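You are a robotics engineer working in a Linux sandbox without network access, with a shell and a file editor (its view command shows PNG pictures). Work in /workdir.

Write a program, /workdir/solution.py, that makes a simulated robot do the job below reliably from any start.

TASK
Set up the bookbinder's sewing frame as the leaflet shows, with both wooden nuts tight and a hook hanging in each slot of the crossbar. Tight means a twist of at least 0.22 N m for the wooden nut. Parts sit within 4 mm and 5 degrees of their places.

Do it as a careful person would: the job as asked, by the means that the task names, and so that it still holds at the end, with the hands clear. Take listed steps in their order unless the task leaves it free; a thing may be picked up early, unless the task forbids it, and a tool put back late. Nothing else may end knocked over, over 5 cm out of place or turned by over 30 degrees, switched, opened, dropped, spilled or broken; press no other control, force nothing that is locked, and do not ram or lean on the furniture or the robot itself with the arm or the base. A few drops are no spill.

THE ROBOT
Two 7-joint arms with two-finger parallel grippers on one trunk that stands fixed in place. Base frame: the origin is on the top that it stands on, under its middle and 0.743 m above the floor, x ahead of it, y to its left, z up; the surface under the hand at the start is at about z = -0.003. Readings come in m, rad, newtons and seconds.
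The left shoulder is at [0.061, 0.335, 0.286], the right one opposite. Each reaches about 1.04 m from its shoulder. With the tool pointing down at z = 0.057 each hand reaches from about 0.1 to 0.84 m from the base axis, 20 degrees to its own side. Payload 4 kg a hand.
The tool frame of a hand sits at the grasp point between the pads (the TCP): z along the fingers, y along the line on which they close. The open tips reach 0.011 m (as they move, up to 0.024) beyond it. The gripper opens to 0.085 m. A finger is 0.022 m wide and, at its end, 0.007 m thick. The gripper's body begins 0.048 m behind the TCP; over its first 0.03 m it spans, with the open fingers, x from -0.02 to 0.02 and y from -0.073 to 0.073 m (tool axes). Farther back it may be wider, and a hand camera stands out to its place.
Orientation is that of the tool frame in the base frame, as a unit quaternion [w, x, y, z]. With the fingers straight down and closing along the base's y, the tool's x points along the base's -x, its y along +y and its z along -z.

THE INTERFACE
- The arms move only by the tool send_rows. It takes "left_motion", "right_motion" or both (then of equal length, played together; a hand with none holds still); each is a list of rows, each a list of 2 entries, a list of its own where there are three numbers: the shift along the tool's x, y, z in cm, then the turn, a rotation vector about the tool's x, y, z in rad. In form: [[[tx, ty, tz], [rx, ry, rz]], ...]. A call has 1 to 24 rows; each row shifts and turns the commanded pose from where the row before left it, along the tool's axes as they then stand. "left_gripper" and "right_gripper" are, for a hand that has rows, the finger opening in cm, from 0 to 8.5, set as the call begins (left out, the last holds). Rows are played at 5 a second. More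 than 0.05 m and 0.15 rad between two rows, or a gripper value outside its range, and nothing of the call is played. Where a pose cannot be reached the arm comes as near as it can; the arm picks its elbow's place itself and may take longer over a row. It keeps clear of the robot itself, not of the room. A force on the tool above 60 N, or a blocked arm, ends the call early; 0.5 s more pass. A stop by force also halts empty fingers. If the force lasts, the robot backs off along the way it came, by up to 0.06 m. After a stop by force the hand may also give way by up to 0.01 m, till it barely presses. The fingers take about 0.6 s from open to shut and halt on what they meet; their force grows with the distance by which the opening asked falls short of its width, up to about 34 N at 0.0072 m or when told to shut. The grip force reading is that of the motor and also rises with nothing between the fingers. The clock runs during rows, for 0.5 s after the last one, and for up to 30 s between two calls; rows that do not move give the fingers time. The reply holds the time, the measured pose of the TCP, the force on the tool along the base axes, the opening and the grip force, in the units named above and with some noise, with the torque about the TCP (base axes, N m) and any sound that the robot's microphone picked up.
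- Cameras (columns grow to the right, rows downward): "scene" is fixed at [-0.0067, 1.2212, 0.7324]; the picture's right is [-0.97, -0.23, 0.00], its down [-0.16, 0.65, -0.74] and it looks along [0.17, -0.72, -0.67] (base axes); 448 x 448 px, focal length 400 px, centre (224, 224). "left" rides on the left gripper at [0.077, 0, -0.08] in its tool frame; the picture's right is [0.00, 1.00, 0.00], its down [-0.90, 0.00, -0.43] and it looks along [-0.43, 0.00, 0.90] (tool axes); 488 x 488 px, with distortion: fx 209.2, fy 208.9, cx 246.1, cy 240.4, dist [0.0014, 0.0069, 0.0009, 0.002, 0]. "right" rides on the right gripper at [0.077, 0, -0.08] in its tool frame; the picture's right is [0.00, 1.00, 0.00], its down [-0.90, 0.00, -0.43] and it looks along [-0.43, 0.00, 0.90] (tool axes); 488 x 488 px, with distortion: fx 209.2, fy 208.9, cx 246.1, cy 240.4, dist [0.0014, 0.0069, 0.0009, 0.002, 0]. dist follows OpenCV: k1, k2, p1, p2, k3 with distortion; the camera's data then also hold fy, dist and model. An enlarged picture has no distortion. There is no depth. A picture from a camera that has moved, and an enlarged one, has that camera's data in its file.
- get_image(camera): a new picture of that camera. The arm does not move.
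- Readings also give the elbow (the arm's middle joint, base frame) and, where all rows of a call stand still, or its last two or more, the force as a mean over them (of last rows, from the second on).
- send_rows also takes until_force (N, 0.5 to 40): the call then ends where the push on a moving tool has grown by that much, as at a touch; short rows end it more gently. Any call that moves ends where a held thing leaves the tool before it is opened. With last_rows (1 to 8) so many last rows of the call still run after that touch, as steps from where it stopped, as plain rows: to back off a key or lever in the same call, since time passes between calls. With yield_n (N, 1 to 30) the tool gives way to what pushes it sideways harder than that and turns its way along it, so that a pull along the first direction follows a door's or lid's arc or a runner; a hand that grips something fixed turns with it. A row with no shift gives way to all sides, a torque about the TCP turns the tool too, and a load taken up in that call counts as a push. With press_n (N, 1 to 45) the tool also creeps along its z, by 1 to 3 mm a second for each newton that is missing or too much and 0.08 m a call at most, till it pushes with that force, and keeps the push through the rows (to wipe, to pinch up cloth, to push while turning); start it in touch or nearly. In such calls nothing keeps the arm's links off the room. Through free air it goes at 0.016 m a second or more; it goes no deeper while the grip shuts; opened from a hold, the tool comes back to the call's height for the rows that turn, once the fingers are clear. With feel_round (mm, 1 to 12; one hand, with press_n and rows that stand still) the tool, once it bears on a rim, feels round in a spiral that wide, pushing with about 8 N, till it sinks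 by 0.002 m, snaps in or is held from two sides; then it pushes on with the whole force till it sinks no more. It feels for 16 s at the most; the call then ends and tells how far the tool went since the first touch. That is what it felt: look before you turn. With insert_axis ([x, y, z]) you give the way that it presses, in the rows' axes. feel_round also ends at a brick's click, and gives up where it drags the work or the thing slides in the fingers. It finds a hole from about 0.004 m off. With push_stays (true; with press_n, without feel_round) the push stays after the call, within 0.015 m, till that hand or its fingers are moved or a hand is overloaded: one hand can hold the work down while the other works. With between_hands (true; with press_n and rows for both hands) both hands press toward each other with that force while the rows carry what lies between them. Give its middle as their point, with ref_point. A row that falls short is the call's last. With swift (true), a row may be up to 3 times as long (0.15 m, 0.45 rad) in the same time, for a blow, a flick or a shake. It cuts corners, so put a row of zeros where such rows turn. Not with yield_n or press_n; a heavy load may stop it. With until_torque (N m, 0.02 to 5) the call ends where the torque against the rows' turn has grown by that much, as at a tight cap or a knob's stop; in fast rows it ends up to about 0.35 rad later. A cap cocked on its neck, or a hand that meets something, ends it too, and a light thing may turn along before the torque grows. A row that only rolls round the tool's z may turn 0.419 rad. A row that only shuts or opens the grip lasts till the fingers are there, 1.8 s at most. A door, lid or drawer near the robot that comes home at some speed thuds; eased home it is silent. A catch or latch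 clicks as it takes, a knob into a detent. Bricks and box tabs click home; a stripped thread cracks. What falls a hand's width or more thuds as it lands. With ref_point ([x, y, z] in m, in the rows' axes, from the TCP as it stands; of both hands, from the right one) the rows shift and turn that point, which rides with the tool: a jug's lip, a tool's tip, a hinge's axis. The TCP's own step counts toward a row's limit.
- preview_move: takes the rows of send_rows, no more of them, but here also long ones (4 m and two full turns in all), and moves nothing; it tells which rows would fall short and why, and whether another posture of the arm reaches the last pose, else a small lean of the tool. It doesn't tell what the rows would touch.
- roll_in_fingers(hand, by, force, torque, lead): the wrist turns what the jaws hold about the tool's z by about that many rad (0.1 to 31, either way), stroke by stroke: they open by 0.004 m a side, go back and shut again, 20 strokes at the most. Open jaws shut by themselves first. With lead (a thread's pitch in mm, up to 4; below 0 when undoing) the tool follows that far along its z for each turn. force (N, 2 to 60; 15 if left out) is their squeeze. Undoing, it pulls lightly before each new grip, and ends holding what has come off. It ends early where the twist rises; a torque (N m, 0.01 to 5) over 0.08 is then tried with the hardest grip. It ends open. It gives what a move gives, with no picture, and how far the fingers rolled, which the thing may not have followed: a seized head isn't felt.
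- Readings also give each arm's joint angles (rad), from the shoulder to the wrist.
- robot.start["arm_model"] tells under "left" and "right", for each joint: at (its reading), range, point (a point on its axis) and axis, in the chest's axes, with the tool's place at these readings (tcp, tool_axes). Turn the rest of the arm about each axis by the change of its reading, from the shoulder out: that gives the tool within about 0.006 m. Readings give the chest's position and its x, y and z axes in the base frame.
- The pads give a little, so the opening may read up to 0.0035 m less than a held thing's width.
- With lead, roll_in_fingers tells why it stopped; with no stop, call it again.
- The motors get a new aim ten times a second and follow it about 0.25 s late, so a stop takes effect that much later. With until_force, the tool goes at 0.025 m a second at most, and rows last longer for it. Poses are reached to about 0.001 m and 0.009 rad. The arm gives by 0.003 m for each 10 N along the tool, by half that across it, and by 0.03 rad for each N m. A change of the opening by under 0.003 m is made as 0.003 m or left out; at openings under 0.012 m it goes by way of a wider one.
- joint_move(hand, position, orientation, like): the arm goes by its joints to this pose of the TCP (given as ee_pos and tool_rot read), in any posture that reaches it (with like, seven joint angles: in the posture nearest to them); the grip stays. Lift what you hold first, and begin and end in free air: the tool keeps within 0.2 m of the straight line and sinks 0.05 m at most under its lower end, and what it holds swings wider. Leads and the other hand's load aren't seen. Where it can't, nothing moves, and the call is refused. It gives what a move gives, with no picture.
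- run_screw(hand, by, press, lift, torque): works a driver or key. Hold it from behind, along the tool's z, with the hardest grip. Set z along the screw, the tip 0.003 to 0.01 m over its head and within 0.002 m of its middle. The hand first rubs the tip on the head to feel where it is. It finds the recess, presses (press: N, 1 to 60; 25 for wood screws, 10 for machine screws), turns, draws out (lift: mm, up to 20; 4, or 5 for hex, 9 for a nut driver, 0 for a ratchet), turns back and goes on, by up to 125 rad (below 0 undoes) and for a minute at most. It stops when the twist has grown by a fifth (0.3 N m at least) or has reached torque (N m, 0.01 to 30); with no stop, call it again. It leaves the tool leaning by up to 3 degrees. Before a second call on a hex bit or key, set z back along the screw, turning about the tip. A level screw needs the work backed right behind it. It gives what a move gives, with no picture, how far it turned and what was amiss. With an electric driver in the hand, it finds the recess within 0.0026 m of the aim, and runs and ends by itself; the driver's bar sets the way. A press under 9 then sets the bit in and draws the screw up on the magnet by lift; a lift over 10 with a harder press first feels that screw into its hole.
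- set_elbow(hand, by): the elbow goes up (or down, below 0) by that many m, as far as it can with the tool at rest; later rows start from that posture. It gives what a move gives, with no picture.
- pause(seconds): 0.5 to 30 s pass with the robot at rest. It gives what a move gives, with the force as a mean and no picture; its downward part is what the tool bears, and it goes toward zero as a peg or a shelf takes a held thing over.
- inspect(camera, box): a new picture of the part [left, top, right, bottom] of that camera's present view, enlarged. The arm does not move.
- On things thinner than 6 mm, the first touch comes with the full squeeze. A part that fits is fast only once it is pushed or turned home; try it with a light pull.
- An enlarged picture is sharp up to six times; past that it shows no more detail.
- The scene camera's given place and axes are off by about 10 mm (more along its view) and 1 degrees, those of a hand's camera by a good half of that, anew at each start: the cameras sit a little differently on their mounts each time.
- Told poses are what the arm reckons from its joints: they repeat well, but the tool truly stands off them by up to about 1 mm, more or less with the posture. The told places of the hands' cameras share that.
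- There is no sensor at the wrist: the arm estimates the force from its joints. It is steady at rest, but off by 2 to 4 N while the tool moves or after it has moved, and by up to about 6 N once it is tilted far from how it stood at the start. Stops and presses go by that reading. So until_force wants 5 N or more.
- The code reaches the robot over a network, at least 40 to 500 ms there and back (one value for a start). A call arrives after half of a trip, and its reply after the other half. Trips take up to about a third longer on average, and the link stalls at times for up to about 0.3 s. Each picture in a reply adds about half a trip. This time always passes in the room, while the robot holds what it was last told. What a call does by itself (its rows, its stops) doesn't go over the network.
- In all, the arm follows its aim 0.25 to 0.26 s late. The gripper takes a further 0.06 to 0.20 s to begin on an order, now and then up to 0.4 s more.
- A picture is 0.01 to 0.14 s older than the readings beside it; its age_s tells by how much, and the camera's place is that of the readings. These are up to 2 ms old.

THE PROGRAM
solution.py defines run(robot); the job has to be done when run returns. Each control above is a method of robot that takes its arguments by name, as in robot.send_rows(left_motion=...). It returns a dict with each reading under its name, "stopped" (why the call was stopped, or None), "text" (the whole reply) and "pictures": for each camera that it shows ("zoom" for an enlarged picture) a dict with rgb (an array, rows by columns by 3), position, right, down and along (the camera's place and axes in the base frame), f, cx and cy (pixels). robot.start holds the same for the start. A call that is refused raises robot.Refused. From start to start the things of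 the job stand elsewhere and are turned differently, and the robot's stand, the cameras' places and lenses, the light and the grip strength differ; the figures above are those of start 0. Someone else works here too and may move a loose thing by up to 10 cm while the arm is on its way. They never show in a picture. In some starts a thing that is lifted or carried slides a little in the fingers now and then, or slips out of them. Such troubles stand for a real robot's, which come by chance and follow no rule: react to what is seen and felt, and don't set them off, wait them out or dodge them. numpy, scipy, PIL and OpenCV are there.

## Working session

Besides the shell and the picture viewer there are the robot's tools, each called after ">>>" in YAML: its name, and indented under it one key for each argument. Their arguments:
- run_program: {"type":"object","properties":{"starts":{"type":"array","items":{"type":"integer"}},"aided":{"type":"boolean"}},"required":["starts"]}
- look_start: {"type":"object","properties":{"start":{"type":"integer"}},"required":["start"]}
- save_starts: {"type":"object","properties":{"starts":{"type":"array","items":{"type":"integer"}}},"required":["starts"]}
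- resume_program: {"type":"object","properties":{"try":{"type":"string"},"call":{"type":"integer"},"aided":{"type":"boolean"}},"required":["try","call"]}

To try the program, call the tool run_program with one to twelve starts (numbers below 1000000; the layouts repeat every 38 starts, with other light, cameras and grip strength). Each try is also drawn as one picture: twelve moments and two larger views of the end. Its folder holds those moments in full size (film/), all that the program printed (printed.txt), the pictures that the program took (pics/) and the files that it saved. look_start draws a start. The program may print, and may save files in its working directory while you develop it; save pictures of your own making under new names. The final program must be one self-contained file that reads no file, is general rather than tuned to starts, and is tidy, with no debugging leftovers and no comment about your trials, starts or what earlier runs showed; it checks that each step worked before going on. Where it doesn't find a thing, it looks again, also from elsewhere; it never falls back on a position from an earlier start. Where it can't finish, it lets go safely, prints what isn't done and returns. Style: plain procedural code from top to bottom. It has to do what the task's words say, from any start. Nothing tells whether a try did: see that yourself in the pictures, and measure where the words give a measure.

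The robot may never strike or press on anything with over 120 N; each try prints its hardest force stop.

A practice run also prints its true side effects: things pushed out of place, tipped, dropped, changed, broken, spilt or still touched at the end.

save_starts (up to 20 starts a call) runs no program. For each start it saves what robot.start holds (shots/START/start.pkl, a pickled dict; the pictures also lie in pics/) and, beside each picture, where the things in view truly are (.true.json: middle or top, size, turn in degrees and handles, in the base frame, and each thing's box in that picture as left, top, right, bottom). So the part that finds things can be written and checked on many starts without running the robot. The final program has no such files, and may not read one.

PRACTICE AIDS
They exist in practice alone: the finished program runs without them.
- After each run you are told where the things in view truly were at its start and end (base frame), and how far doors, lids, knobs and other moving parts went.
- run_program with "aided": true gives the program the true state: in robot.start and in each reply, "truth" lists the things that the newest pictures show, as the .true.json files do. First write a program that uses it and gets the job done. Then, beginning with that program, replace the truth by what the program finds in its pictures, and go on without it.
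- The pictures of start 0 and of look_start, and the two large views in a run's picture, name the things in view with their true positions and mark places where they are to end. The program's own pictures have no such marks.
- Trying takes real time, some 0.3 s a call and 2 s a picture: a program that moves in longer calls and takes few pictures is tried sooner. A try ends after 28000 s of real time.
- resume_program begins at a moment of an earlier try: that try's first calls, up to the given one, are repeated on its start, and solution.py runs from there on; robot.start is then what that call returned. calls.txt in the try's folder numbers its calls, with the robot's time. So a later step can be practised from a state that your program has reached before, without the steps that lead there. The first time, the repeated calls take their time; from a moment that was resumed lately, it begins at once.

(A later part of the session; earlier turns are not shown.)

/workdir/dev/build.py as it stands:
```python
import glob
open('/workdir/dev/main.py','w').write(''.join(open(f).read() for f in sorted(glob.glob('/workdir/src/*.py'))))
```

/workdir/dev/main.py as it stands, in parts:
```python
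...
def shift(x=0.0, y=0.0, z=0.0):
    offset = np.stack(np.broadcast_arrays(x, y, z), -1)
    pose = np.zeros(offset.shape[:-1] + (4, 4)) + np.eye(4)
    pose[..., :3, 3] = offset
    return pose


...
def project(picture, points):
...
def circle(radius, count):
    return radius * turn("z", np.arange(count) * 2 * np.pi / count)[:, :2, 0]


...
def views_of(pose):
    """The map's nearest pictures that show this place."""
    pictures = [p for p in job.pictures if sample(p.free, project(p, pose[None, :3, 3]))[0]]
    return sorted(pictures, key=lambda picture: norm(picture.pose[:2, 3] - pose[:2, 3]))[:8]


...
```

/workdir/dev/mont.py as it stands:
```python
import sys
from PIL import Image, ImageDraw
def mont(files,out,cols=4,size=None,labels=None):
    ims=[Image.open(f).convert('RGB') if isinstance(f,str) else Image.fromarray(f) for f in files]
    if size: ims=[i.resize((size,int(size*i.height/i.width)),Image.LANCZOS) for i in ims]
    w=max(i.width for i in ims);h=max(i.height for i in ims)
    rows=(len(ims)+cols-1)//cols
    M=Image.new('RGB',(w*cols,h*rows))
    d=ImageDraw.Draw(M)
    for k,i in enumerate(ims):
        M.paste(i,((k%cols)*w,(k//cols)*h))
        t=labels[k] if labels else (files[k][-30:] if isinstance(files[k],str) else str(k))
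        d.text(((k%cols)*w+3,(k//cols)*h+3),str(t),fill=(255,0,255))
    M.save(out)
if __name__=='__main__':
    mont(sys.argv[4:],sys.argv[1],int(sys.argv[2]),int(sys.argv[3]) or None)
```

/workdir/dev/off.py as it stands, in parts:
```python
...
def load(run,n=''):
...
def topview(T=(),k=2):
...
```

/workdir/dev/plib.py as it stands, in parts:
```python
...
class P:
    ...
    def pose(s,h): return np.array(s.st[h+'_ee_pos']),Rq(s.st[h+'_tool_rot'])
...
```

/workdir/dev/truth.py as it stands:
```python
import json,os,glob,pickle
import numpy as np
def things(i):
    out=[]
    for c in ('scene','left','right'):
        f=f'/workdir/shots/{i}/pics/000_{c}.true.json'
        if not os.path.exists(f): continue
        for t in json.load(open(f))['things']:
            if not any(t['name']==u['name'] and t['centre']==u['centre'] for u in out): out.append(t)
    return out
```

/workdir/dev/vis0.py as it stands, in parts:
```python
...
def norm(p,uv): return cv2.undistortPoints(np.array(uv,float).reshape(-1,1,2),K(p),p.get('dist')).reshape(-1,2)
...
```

```bash
cd /workdir && grep -h "until_torque" runs/026_start{4,31,32,37}/log.txt | sed -E "s/.*M \[[^,]*,[^,]*,([^]]*)\] w ([0-9.]+) *(stopped in row ([0-9]+))?.*/\1:\4/" | tr '\n' ' ' | cut -c1-2500; echo; grep -l roll_in runs/*/calls.txt | head; dmesg 2>/dev/null | tail -3; free -m
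```

```text
 0.13:  -0.02:  -0.25:  -0.04:8  -0.08:  -0.14:  -0.11:  0.04:5  -0.15:  -0.06:  -0.18:  -0.17:  -0.09:  0.02:  -0.03:  -0.12:9  0.18:  -0.05:  -0.19:5  0.17:  0.0:  0.2:  -0.05:  -0.11:5  0.09:  -0.04:8  0.15:  -0.02:  0.08:9  0.19:  0.13:  -0.01:5  0.05:  -0.14:  -0.2:5  0.17:  -0.1:  -0.1:5  0.04:  -0.15:  -0.27:10  0.31:  -0.02:  -0.08:10  0.06:9  0.17:  -0.23:  -0.06:4  0.17:  -0.25:  -0.12:5  0.18:  -0.11:  0.22:  -0.22:  0.04:  -0.06:  -0.05:4  0.37:  -0.02:  -0.03:4  0.23:  -0.3:  -0.2:5  -0.05:18  -0.23:  -0.06:  0.06:6  -0.24:  0.04:15  -0.03:  -0.1:  -0.15:  -0.06:  -0.08:  -0.07:  -0.17:  0.14:11  -0.11:  0.04:  -0.05:5  0.1:  -0.15:  -0.06:5  0.29:  -0.08:  -0.26:3  -0.19:11  0.14:  -0.18:  -0.13:6  -0.03:  -0.24:6  -0.01:  -0.05:6  0.01:  -0.07:  -0.2:6  -0.03:  -0.19:11  0.03:  -0.04:6  0.04:  -0.22:6  0.05:  0.0:  -0.2:6  -0.05:  -0.03:10  0.19:  -0.03:  -0.14:6  0.09:  -0.15:  -0.36:14  -0.05:  -0.06:  -0.05:6  -0.39:3  -0.12:  -0.02:6  0.02:  -0.02:  -0.01:  0.18:  0.18:  0.07:  0.0:  0.09:  0.24:  0.1:  0.06:  0.12:  0.19:  0.09:  -0.07:10  0.2:  0.06:  0.16:  0.22:  0.03:  0.2:  0.12:  0.18:  0.04:  0.14:  0.14:  -0.03:  0.06:  0.12:  -0.02:3  0.3:  0.02:  0.03:2  0.48:  0.09:  0.02:6  0.25:  0.1:  0.05:2  0.4:  0.12:  0.25:  -0.01:  0.09:18  0.39:  0.09:  -0.07:2  0.28:2  0.01:  0.09:  -0.02:  0.1:  -0.05:  -0.01:  -0.08:  0.1:  0.04:  0.15:  -0.02:  0.0:  0.04:  0.04:  0.01:10  -0.01:2  0.19:  0.0:  -0.1:2  0.26:  -0.01:  0.17:  -0.03:  0.15:  0.12:  0.25:  0.07:  -0.04:2  0.35:  0.02:  -0.09:2  -0.07:2  0.24:  0.01:  -0.17:2  0.13:  -0.08:  -0.04:2  0.15:  -0.08:  -0.17:2  0.15:  0.04:  -0.15:2  -0.17:2  0.25:  -0.09:2  0.2:  -0.03:  0.03:2  0.15:  0.05:  -0.21:3  -0.14:  0.0:5  -0.05:  0.01:  -0.06:  0.07:  0.04:  -0.1:  -0.05:  0.02: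  0.15:  0.09:  -0.09:  -0.12:5  -0.1:  -0.07:  -0.08:  0.01:  -0.13:3  -0.14:  -0.12:2  0.05:  0.08:  0.02:  -0.02:  -0.12:  -0.1:  -0.09:  -0.07:  0.02:  0.03:  0.04:  0.13:  -0.14:  -0.23:  -0.26:9  -0.04:  -0.17:  -0.05:  0.02:  -0.02:  0.03:  -0.01:  -0.03:  0.02:  0.02:  -0.19:  0.01:  0.05:  -0.02:  -0.24:7 

               total        used        free      shared  buff/cache   available
Mem:            3984         343        3668          13         195        3641
Swap:              0           0           0
```

```bash
cd /workdir && ls runs | tr '\n' ' '; echo; grep -E " (481\.4|1033\.8) s" runs/026_start4/calls.txt; cat > solution.py <<'EOF'
import numpy as np
from scipy.spatial.transform import Rotation as R
def run(robot):
    h='left'; st={'r':robot.start,'tot':0,'y':None}
    def show(tag,r):
        w,x,y,z=r[h+'_tool_rot']; m=R.from_quat([x,y,z,w]).as_matrix(); p=np.array(r[h+'_ee_pos'])
        t=min([t for t in r.get('truth',[]) if t['name']=='wooden nut'],key=lambda t:np.linalg.norm(p-t['centre']),default=None)
        ex=[l[:300] for l in r['text'].split('\n') if l and not l.startswith(('left','right','chest','time'))]
        print('%.0f'%r['time'],tag,'tool %.0f'%np.degrees(np.arctan2(m[1,0],m[0,0])),'nut',t and (t['yaw'],t['centre'][2]),'M',r[h+'_moment'][2],'w',r[h+'_grip_width'],'f',r[h+'_finger_force'],ex or '')
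        return t
    def rows(rs,**k): return robot.send_rows(left_motion=rs,**k)
    S=[[0,0,0],[0,0,0]]
    print(show('pic',robot.get_image(camera=h)))
    show('shut',rows([S],left_gripper=0))
    for k in range(8): show('turn',rows([[[0,0,0],[0,0,.13]]]))
    show('pause',robot.pause(seconds=2))
    show('open',rows([S],left_gripper=5.9))
    show('back',rows([[[0,0,0],[0,0,-.35]]]*3))
    show('shut',rows([S],left_gripper=0))
    for tq in (.3,.45,.6,.8):
        show('until %.2f'%tq,rows([[[0,0,0],[0,0,.13]]]*6,until_torque=tq))
        show('open',rows([S],left_gripper=5.9)); show('shut',rows([S],left_gripper=0))
    show('open',rows([S],left_gripper=5.9))
    show('back',rows([[[0,0,0],[0,0,-.35]]]*3))
    show('roll',robot.roll_in_fingers(hand=h,by=6,force=30,torque=.4,lead=2))
    show('roll',robot.roll_in_fingers(hand=h,by=6,force=30,torque=.6))
EOF
```

```text
014_start13 014_start14 014_start17 014_start2 014_start24 014_start26 014_start3 014_start36 014_start4 014_start5 014_start7 014_start8 018_start0 018_start10 018_start4 018_start6 020_start0 020_start1 020_start2 020_start3 020_start5 020_start6 021_start0 021_start11 021_start7 021_start8 022_start12 022_start15 022_start16 022_start7 022_start9 023_start0 024_start15 024_start18 024_start19 024_start9 025_start20 025_start21 025_start22 025_start25 025_start27 025_start28 025_start29 025_start30 026_start13 026_start18 026_start19 026_start21 026_start29 026_start31 026_start32 026_start33 026_start34 026_start35 026_start37 026_start4 drops.pkl heldhooks.pkl 
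250 481.4 s send_rows
457 1033.8 s send_rows
```

```bash
cd /workdir && python - <<'EOF'
s=open('solution.py').read()
s=s.replace("""    show('shut',rows([S],left_gripper=0))
    for k in range(8)""","""    for k in range(3): show('roll',robot.roll_in_fingers(hand=h,by=20,force=20,torque=.3,lead=2))
    show('shut',rows([S],left_gripper=0))
    for k in range(8)""",1)
s=s.replace("'f',r[h+'_finger_force']","'f',r[h+'_finger_force'],'z',p[2],'j7',r[h+'_joint angles'][6]")
open('solution.py','w').write(s)
EOF
```

```text
(no output)
```

>>> resume_program:
  try: "026_start4"
  call: 250
  aided: true

```text
start 4: the program crashed; ended at 482 s after 1 calls; force stops 0; side effects: none; picture: runs/027_start4/film.png
truly, at the start (base frame, m): sewing frame bed middle [0.451, 0.342, 0.015], turned 133.0 degrees; frame upright middle [0.463, 0.722, 0.11], turned 68.0 degrees; frame upright middle [0.571, 0.758, 0.11], turned -169.0 degrees; crossbar middle [0.782, 0.538, 0.007], turned 51.0 degrees; tape hook middle [0.255, 0.205, 0.057], turned -122.0 degrees; tape hook middle [0.224, 0.155, 0.057], turned -122.0 degrees; tape hook middle [0.193, 0.104, 0.057], turned -122.0 degrees; wooden nut middle [0.412, 0.606, 0.01], turned -13.0 degrees; wooden nut middle [0.601, 0.622, 0.01], turned 80.0 degrees; hook stand middle [0.224, 0.155, 0.037], turned -122.0 degrees; leaflet middle [0.649, 0.044, 0.136], turned -135.0 degrees; letter o type middle [0.18, -0.05, 0.013], turned -131.0 degrees; letter a type middle [0.142, -0.017, 0.013], turned -131.0 degrees; letter p type middle [0.151, -0.084, 0.013], turned -131.0 degrees; letter e type middle [0.113, -0.051, 0.013], turned -131.0 degrees; letter r type middle [0.121, -0.118, 0.013], turned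 -131.0 degrees
truly, at the end (base frame, m): sewing frame bed middle [0.451, 0.342, 0.015], turned 133.0 degrees; frame upright middle [0.511, 0.199, 0.119], turned 43.0 degrees; frame upright middle [0.312, 0.411, 0.119], turned -137.0 degrees; crossbar middle [0.412, 0.306, 0.205], turned 133.0 degrees; tape hook middle [0.255, 0.205, 0.057], turned -122.0 degrees; tape hook middle [0.224, 0.155, 0.057], turned -122.0 degrees; tape hook middle [0.193, 0.104, 0.057], turned -122.0 degrees; wooden nut middle [0.312, 0.411, 0.24], turned -14.0 degrees; wooden nut middle [0.601, 0.622, 0.01], turned 80.0 degrees; hook stand middle [0.224, 0.155, 0.037], turned -122.0 degrees; leaflet middle [0.171, -0.493, 0.136], turned -131.0 degrees
Traceback (most recent call last):
  File "solution.py", line 13, in run
    print(show('pic',robot.get_image(camera=h)))
          ~~~~^^^^^^^^^^^^^^^^^^^^^^^^^^^^^^^^^
  File "solution.py", line 6, in show
    w,x,y,z=r[h+'_tool_rot']; m=R.from_quat([x,y,z,w]).as_matrix(); p=np.array(r[h+'_ee_pos'])
            ~^^^^^^^^^^^^^^^
KeyError: 'left_tool_rot'
```

```bash
cd /workdir && sed -i "s/print(show('pic',robot.get_image(camera=h)))/robot.get_image(camera=h); print(show('pic',robot.pause(seconds=.5)))/" solution.py
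```

```text
(no output)
```

>>> resume_program:
  try: "026_start4"
  call: 250
  aided: true

```text
start 4: the program ran to its end; ended at 794 s after 34 calls; force stops 0; side effects: none; picture: runs/028_start4/film.png
truly, at the start (base frame, m): sewing frame bed middle [0.451, 0.342, 0.015], turned 133.0 degrees; frame upright middle [0.463, 0.722, 0.11], turned 68.0 degrees; frame upright middle [0.571, 0.758, 0.11], turned -169.0 degrees; crossbar middle [0.782, 0.538, 0.007], turned 51.0 degrees; tape hook middle [0.255, 0.205, 0.057], turned -122.0 degrees; tape hook middle [0.224, 0.155, 0.057], turned -122.0 degrees; tape hook middle [0.193, 0.104, 0.057], turned -122.0 degrees; wooden nut middle [0.412, 0.606, 0.01], turned -13.0 degrees; wooden nut middle [0.601, 0.622, 0.01], turned 80.0 degrees; hook stand middle [0.224, 0.155, 0.037], turned -122.0 degrees; leaflet middle [0.649, 0.044, 0.136], turned -135.0 degrees; letter o type middle [0.18, -0.05, 0.013], turned -131.0 degrees; letter a type middle [0.142, -0.017, 0.013], turned -131.0 degrees; letter p type middle [0.151, -0.084, 0.013], turned -131.0 degrees; letter e type middle [0.113, -0.051, 0.013], turned -131.0 degrees; letter r type middle [0.121, -0.118, 0.013], turned -131.0 degrees
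truly, at the end (base frame, m): sewing frame bed middle [0.451, 0.342, 0.015], turned 133.0 degrees; frame upright middle [0.511, 0.199, 0.119], turned 43.0 degrees; frame upright middle [0.313, 0.411, 0.119], turned -138.0 degrees; crossbar middle [0.412, 0.305, 0.205], turned 133.0 degrees; tape hook middle [0.255, 0.205, 0.057], turned -122.0 degrees; tape hook middle [0.224, 0.155, 0.057], turned -122.0 degrees; tape hook middle [0.193, 0.104, 0.057], turned -122.0 degrees; wooden nut middle [0.313, 0.411, 0.229], turned 52.0 degrees; wooden nut middle [0.601, 0.622, 0.01], turned 80.0 degrees; hook stand middle [0.224, 0.155, 0.037], turned -122.0 degrees; leaflet middle [0.171, -0.493, 0.136], turned -131.0 degrees
ist at the wrist rose to the torque asked for']
678 shut tool 7 nut (54.0, 0.229) M -0.02 w 0.042 f 19.9 z 0.2382 j7 0.192 
679 turn tool 0 nut (54.0, 0.229) M 0.27 w 0.0428 f 20.2 z 0.2382 j7 0.312 
680 turn tool -8 nut (54.0, 0.229) M 0.15 w 0.0428 f 19.6 z 0.238 j7 0.45 
681 turn tool -15 nut (54.0, 0.229) M 0.03 w 0.0423 f 20.1 z 0.238 j7 0.579 
682 turn tool -22 nut (54.0, 0.229) M 0.44 w 0.0416 f 19.5 z 0.2381 j7 0.7 
683 turn tool -30 nut (54.0, 0.229) M 0.29 w 0.0423 f 20.0 z 0.238 j7 0.834 
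684 turn tool -37 nut (54.0, 0.229) M 0.15 w 0.0428 f 19.8 z 0.2379 j7 0.965 
686 turn tool -45 nut (54.0, 0.229) M 0.09 w 0.0423 f 19.5 z 0.2379 j7 1.1 
687 turn tool -52 nut (54.0, 0.229) M 0.25 w 0.0416 f 19.8 z 0.2379 j7 1.218 
689 pause tool -52 nut (54.0, 0.229) M 0.23 w 0.0416 f 18.9 z 0.238 j7 1.218 
691 open tool -52 nut (54.0, 0.229) M -0.07 w 0.0588 f 0.1 z 0.2379 j7 1.227 
693 back tool 8 nut (54.0, 0.229) M -0.14 w 0.0588 f 0.2 z 0.2379 j7 0.182 
695 shut tool 8 nut (54.0, 0.229) M -0.08 w 0.0416 f 19.5 z 0.2381 j7 0.176 
696 until 0.30 tool 6 nut (54.0, 0.229) M -0.08 w 0.042 f 20.0 z 0.2381 j7 0.206 ['stopped in row 2 (left hand): the torque grew by the amount asked; the commanded pose is now the measured one']
697 open tool 6 nut (54.0, 0.229) M -0.1 w 0.0592 f 0.1 z 0.238 j7 0.208 
699 shut tool 6 nut (54.0, 0.229) M -0.1 w 0.042 f 20.0 z 0.2381 j7 0.206 
702 until 0.45 tool -38 nut (54.0, 0.229) M 0.13 w 0.0428 f 19.6 z 0.238 j7 0.984 
703 open tool -38 nut (54.0, 0.229) M -0.05 w 0.0588 f 0.0 z 0.2379 j7 0.984 
705 shut tool -38 nut (54.0, 0.229) M -0.04 w 0.0428 f 19.4 z 0.238 j7 0.984 
707 until 0.60 tool -82 nut (53.0, 0.229) M 0.18 w 0.0416 f 17.5 z 0.2382 j7 1.758 
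709 open tool -83 nut (54.0, 0.229) M -0.03 w 0.0588 f 0.1 z 0.238 j7 1.763 
711 shut tool -83 nut (54.0, 0.229) M -0.03 w 0.0416 f 19.8 z 0.2381 j7 1.763 
713 until 0.80 tool -128 nut (53.0, 0.229) M 0.05 w 0.0428 f 19.3 z 0.2382 j7 2.543 
714 open tool -128 nut (54.0, 0.229) M -0.12 w 0.0588 f 0.1 z 0.238 j7 2.545 
716 shut tool -128 nut (54.0, 0.229) M -0.12 w 0.0428 f 19.7 z 0.2381 j7 2.539 
717 open tool -128 nut (54.0, 0.229) M -0.14 w 0.0588 f 0.1 z 0.238 j7 2.539 
719 back tool -68 nut (54.0, 0.229) M -0.11 w 0.0588 f 0.0 z 0.2379 j7 1.492 
757 roll tool -51 nut (52.0, 0.229) M -0.12 w 0.064 f 0.0 z 0.2381 j7 1.211 ['fingers rolled: 6.004', 'strokes: 3']
794 roll tool -35 nut (52.0, 0.229) M -0.17 w 0.062 f 0.0 z 0.2385 j7 0.932 ['fingers rolled: 6.004', 'strokes: 3']
```

```bash
cd /workdir && head -6 runs/028_start4/printed.txt | cut -c1-420; cd dev; cat > g1.py <<'EOF'
import pickle,glob,numpy as np
for d in sorted(glob.glob('/workdir/runs/02[0-6]_*')):
    f=sorted(glob.glob(d+'/fits00.pkl'))
    if not f: continue
    for r in pickle.load(open(f[0],'rb')):
        if r['tag']=='held': h,_,rd=r['pictures'][0]; print(d.split('start')[1],rd[h+'_finger_force'],end=' | '); break
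EOF
python g1.py
```

```text
483 pic tool -177 nut (-14.0, 0.24) M -0.07 w 0.0588 f 0.0 z 0.2407 j7 -2.875 
{'name': 'wooden nut', 'centre': [0.312, 0.411, 0.24], 'size': [0.043, 0.043, 0.027], 'yaw': -14.0, 'tilt': 0, 'foot_top_z': [0.227, 0.254]}
556 roll tool -128 nut (38.0, 0.234) M -0.32 w 0.0616 f 0.0 z 0.2381 j7 2.545 ['fingers rolled: 17.977', 'strokes: 6']
620 roll tool -147 nut (139.0, 0.231) M -0.3 w 0.0616 f 0.0 z 0.2377 j7 2.876 ['fingers rolled: 10.647', 'strokes: 6']
676 roll tool 7 nut (54.0, 0.229) M -0.05 w 0.062 f 0.1 z 0.2382 j7 0.194 ['fingers rolled: 7.679', 'strokes: 5', 'stopped: the twist at the wrist rose to the torque asked for']
678 shut tool 7 nut (54.0, 0.229) M -0.02 w 0.042 f 19.9 z 0.2382 j7 0.192 
0 33.9 | 1 33.8 | 2 20.9 | 3 27.9 | 5 26.7 | 6 26.4 | 0 34.0 | 11 27.7 | 7 32.8 | 8 29.0 | 12 43.1 | 15 45.0 | 16 28.4 | 7 32.3 | 9 43.4 | 15 44.7 | 18 32.4 | 19 33.0 | 9 43.5 | 13 23.8 | 18 32.5 | 19 33.0 | 21 27.2 | 29 25.2 | 31 29.9 | 32 27.9 | 33 36.4 | 34 25.6 | 37 33.9 | 4 19.8 | 
```

```bash
cd /workdir && for s in 13 18 19 21 29 33 34; do echo == $s; grep -E -B1 "suspect|!!" runs/026_start$s/log.txt | grep -v "^--" | sed -E "s/ moved \[[^]]*\]//; s/  +/ /g" | cut -c1-190; done; grep -E "found|stock" runs/026_start13/log.txt | cut -c1-150
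```

```text
== 13
 279.7 rest upright sup 0.41 at [ 320. -670. 8.] err [-126. -478.5 -98.6] yaw 11.9 tilt 90.8/0
 279.7 !! pick_up the upright is not where it was state 0
 284.6 > survey 
 343.2 suspect 1 upright 10 at [558. 484. 13.] err [472.2 270.5 2.1] yaw -6.7 tilt 90.0/90
 343.2 suspect 1 upright 10 at [ 323. -631. 14.] err [-122.8 -438.6 -93. ] yaw 6.5 tilt 90.0/0
 343.2 suspect 1 upright 10 at [ 334. -715. 9.] err [-111.8 -522.6 -97.6] yaw -3.4 tilt 90.6/0
== 18
 399.1 joint l {} p [0.1236, 0.6096, 0.3285] F [-0.2, -1.4, -0.3] M [0.32, 0.06, -0.08] w 0.0 stopped (left hand): the held thing left the tool; the commanded pose is now the measured one ['
 399.1 !! put_down the nut slipped out of the fingers state 0
 403.2 > survey 
 462.0 suspect 1 nut 1 at [141. 632. 12.] err [-0.1 -0.1 2.2] yaw 0.0 tilt 0.0/180
 462.0 suspect 1 nut 42 at [142. 631. 15.] err [ 1. -1.4 4.9] yaw 0.3 tilt 0.0/180
 462.0 suspect 1 nut 42 at [396. 698. 15.] err [255. 65.9 4.9] yaw -0.1 tilt 0.0/180
== 19
 337.3 send_ l {} p [0.1552, 0.5464, 0.2756] F [-0.1, 1.4, 0.2] M [-0.04, -0.04, -0.21] w 0.0 stopped in row 10 (left hand): the held thing left the tool; the commanded pose is now the measu
 337.3 !! pick_up the upright slipped out of the fingers state 0
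 342.9 > survey 
 440.7 suspect 1 upright 1 at [148. 548. 91.] err [ 0.1 -0.8 0.8] yaw -14.0 tilt 0.0/0
 440.7 suspect 1 upright 5 at [145. 551. 89.] err [-2.9 2.3 -0.9] yaw 4.7 tilt 0.2/0
 440.7 suspect 1 upright 10 at [277. -86. 9.] err [ -49. -361.1 -89.2] yaw -11.4 tilt 90.0/0
== 21
 336.4 joint l {} p [0.471, 0.2235, 0.411] F [-2.1, -2.1, -1.0] M [0.54, -0.17, -0.21] w 0.0 stopped (left hand): the held thing left the tool; the commanded pose is now the measured one ['h
 336.4 !! put_down the crossbar slipped out of the fingers state 0
 341.7 > survey 
 424.4 suspect 1 crossbar 1 at [419. 261. 3.] err [-0.5 0.7 -0.9] yaw 0.6 tilt 0.0/0
 424.4 suspect 1 crossbar 30 at [424. 258. 9.] err [ 4.3 -2.1 4.6] yaw 0.9 tilt 0.0/0
 424.4 suspect 1 crossbar 30 at [400. 273. 10.] err [-20.1 13.3 5.7] yaw -0.0 tilt 0.4/0
== 29
 389.5 joint l {} p [0.1742, 0.6649, 0.1493] F [1.0, 0.0, 1.1] M [-0.17, 0.33, -0.16] w 0.0 stopped (left hand): the held thing left the tool; the commanded pose is now the measured one 
 389.5 !! put_down the nut slipped out of the fingers state 0
 394.1 > survey 
 454.9 suspect 1 nut 1 at [199. 660. 7.] err [ 2.6 -1.5 -4.6] yaw -0.0 tilt 0.0/90
 454.9 suspect 1 nut 42 at [198. 662. 11.] err [ 1.5 0.7 -1.4] yaw -0.5 tilt 0.0/90
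 454.9 suspect 1 nut 42 at [235. 658. 17.] err [39.2 -3. 4.8] yaw -0.3 tilt 0.0/90
== 33
 334.6 joint l {} p [0.3728, 0.5789, 0.2332] F [-0.1, -1.7, 3.4] M [0.17, -0.02, -0.24] w 0.0 stopped (left hand): the held thing left the tool; the commanded pose is now the measured one ['
 334.6 !! put_down the crossbar slipped out of the fingers state 0
 339.0 > survey 
 396.8 suspect 1 crossbar 1 at [337. 594. 1.] err [-0.6 -1.8 1.1] yaw 0.1 tilt 0.0/0
 396.8 suspect 1 crossbar 30 at [326. 578. 8.] err [-11.9 -18. 7.9] yaw -1.6 tilt 0.3/0
 396.8 suspect 1 crossbar 30 at [299. 586. 8.] err [-38.8 -9.6 7.7] yaw -4.0 tilt 0.2/0
== 34
 233.3 send_ l {} p [0.8496, 0.4682, 0.2502] F [-0.4, -1.8, -1.0] M [0.18, 0.0, 0.25] w 0.0 stopped in row 7 (left hand): the held thing left the tool; the commanded pose is now the measured
 233.3 !! pick_up the upright slipped out of the fingers state 0
 237.8 > survey 
 237.8 !! seek a upright is not to be seen state 1
 242.8 > survey
 336.1 suspect 2 upright 10 at [901. 540. 57.] err [-44. 2.2 44. ] yaw -6.3 tilt 57.2/90
 336.1 suspect 2 upright 10 at [879. 520. 47.] err [-66.2 -18.5 34.1] yaw -6.5 tilt 64.4/90
 336.1 suspect 2 upright 10 at [854. 507. 63.] err [-90.6 -31. 50.1] yaw -12.7 tilt 125.9/90
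 167.9 stock scale 0.9821 table -4.3 bed at [ 312. -147.   12.] err [ 0.2 -0.6  0.4] yaw 0.3 tilt 0.0/0
 167.9   found crossbar at [330.  68.   4.] err [ 0.7 -0.7 -0.8] yaw 0.2 tilt 0.0/0
 167.9   found upright at [389. 293.  98.] err [ 0.2 -0.5 -0.8] yaw -14.1 tilt 0.0/0
 167.9   found upright at [ 322. -666.   11.] err [ 236.1 -879.3    0.3] yaw 5.2 tilt 90.0/90
 167.9   found nut at [104. 132.   8.] err [ 1.6 -0.6  0.5] yaw 0.0 tilt 0.0/0
 167.9   found nut at [337. 430.   7.] err [ 0.5 -0.2  0. ] yaw -0.0 tilt 0.0/0
 167.9   found hook at [ 286. -400.   52.] err [-0.1 -0.4  2.1] yaw 0.1 tilt 0.0/0
 167.9   found hook at [ 303. -452.   52.] err [ 0.6 -1.   1.7] yaw 0.2 tilt 0.0/0
 167.9   found hook at [ 269. -349.   52.] err [ 0.4 -0.   2.1] yaw 0.1 tilt 0.0/0
```

```bash
cd /workdir/dev && cat > p2.py <<'EOF'
from off import *
ims=[]
for run,n,c in (('026_start34',2,[.945,.538,.013]),('026_start13','',[.086,.213,.011])):
    T=load(run,n); v=topview(T,3); v=v[40:528,:420] ; ims.append(cv2.resize(np.pad(v,((0,0),(0,68),(0,0))),(488,488)))
    V=M.views_of(M.shift(*c)); print(len(V),[np.linalg.norm(p.pose[:2,3]-c[:2]).round(2) for p in V])
    for p in V[:2]:
        im=p.rgb.copy(); cv2.circle(im,tuple(int(x) for x in M.project(p,np.array(c))),30,(255,0,0)); ims.append(im)
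mont(ims,'/tmp/a.png',3)
EOF
python p2.py
```

```text
3 [0.51, 0.55, 0.64]
8 [0.3, 0.31, 0.33, 0.35, 0.36, 0.38, 0.4, 0.42]
```

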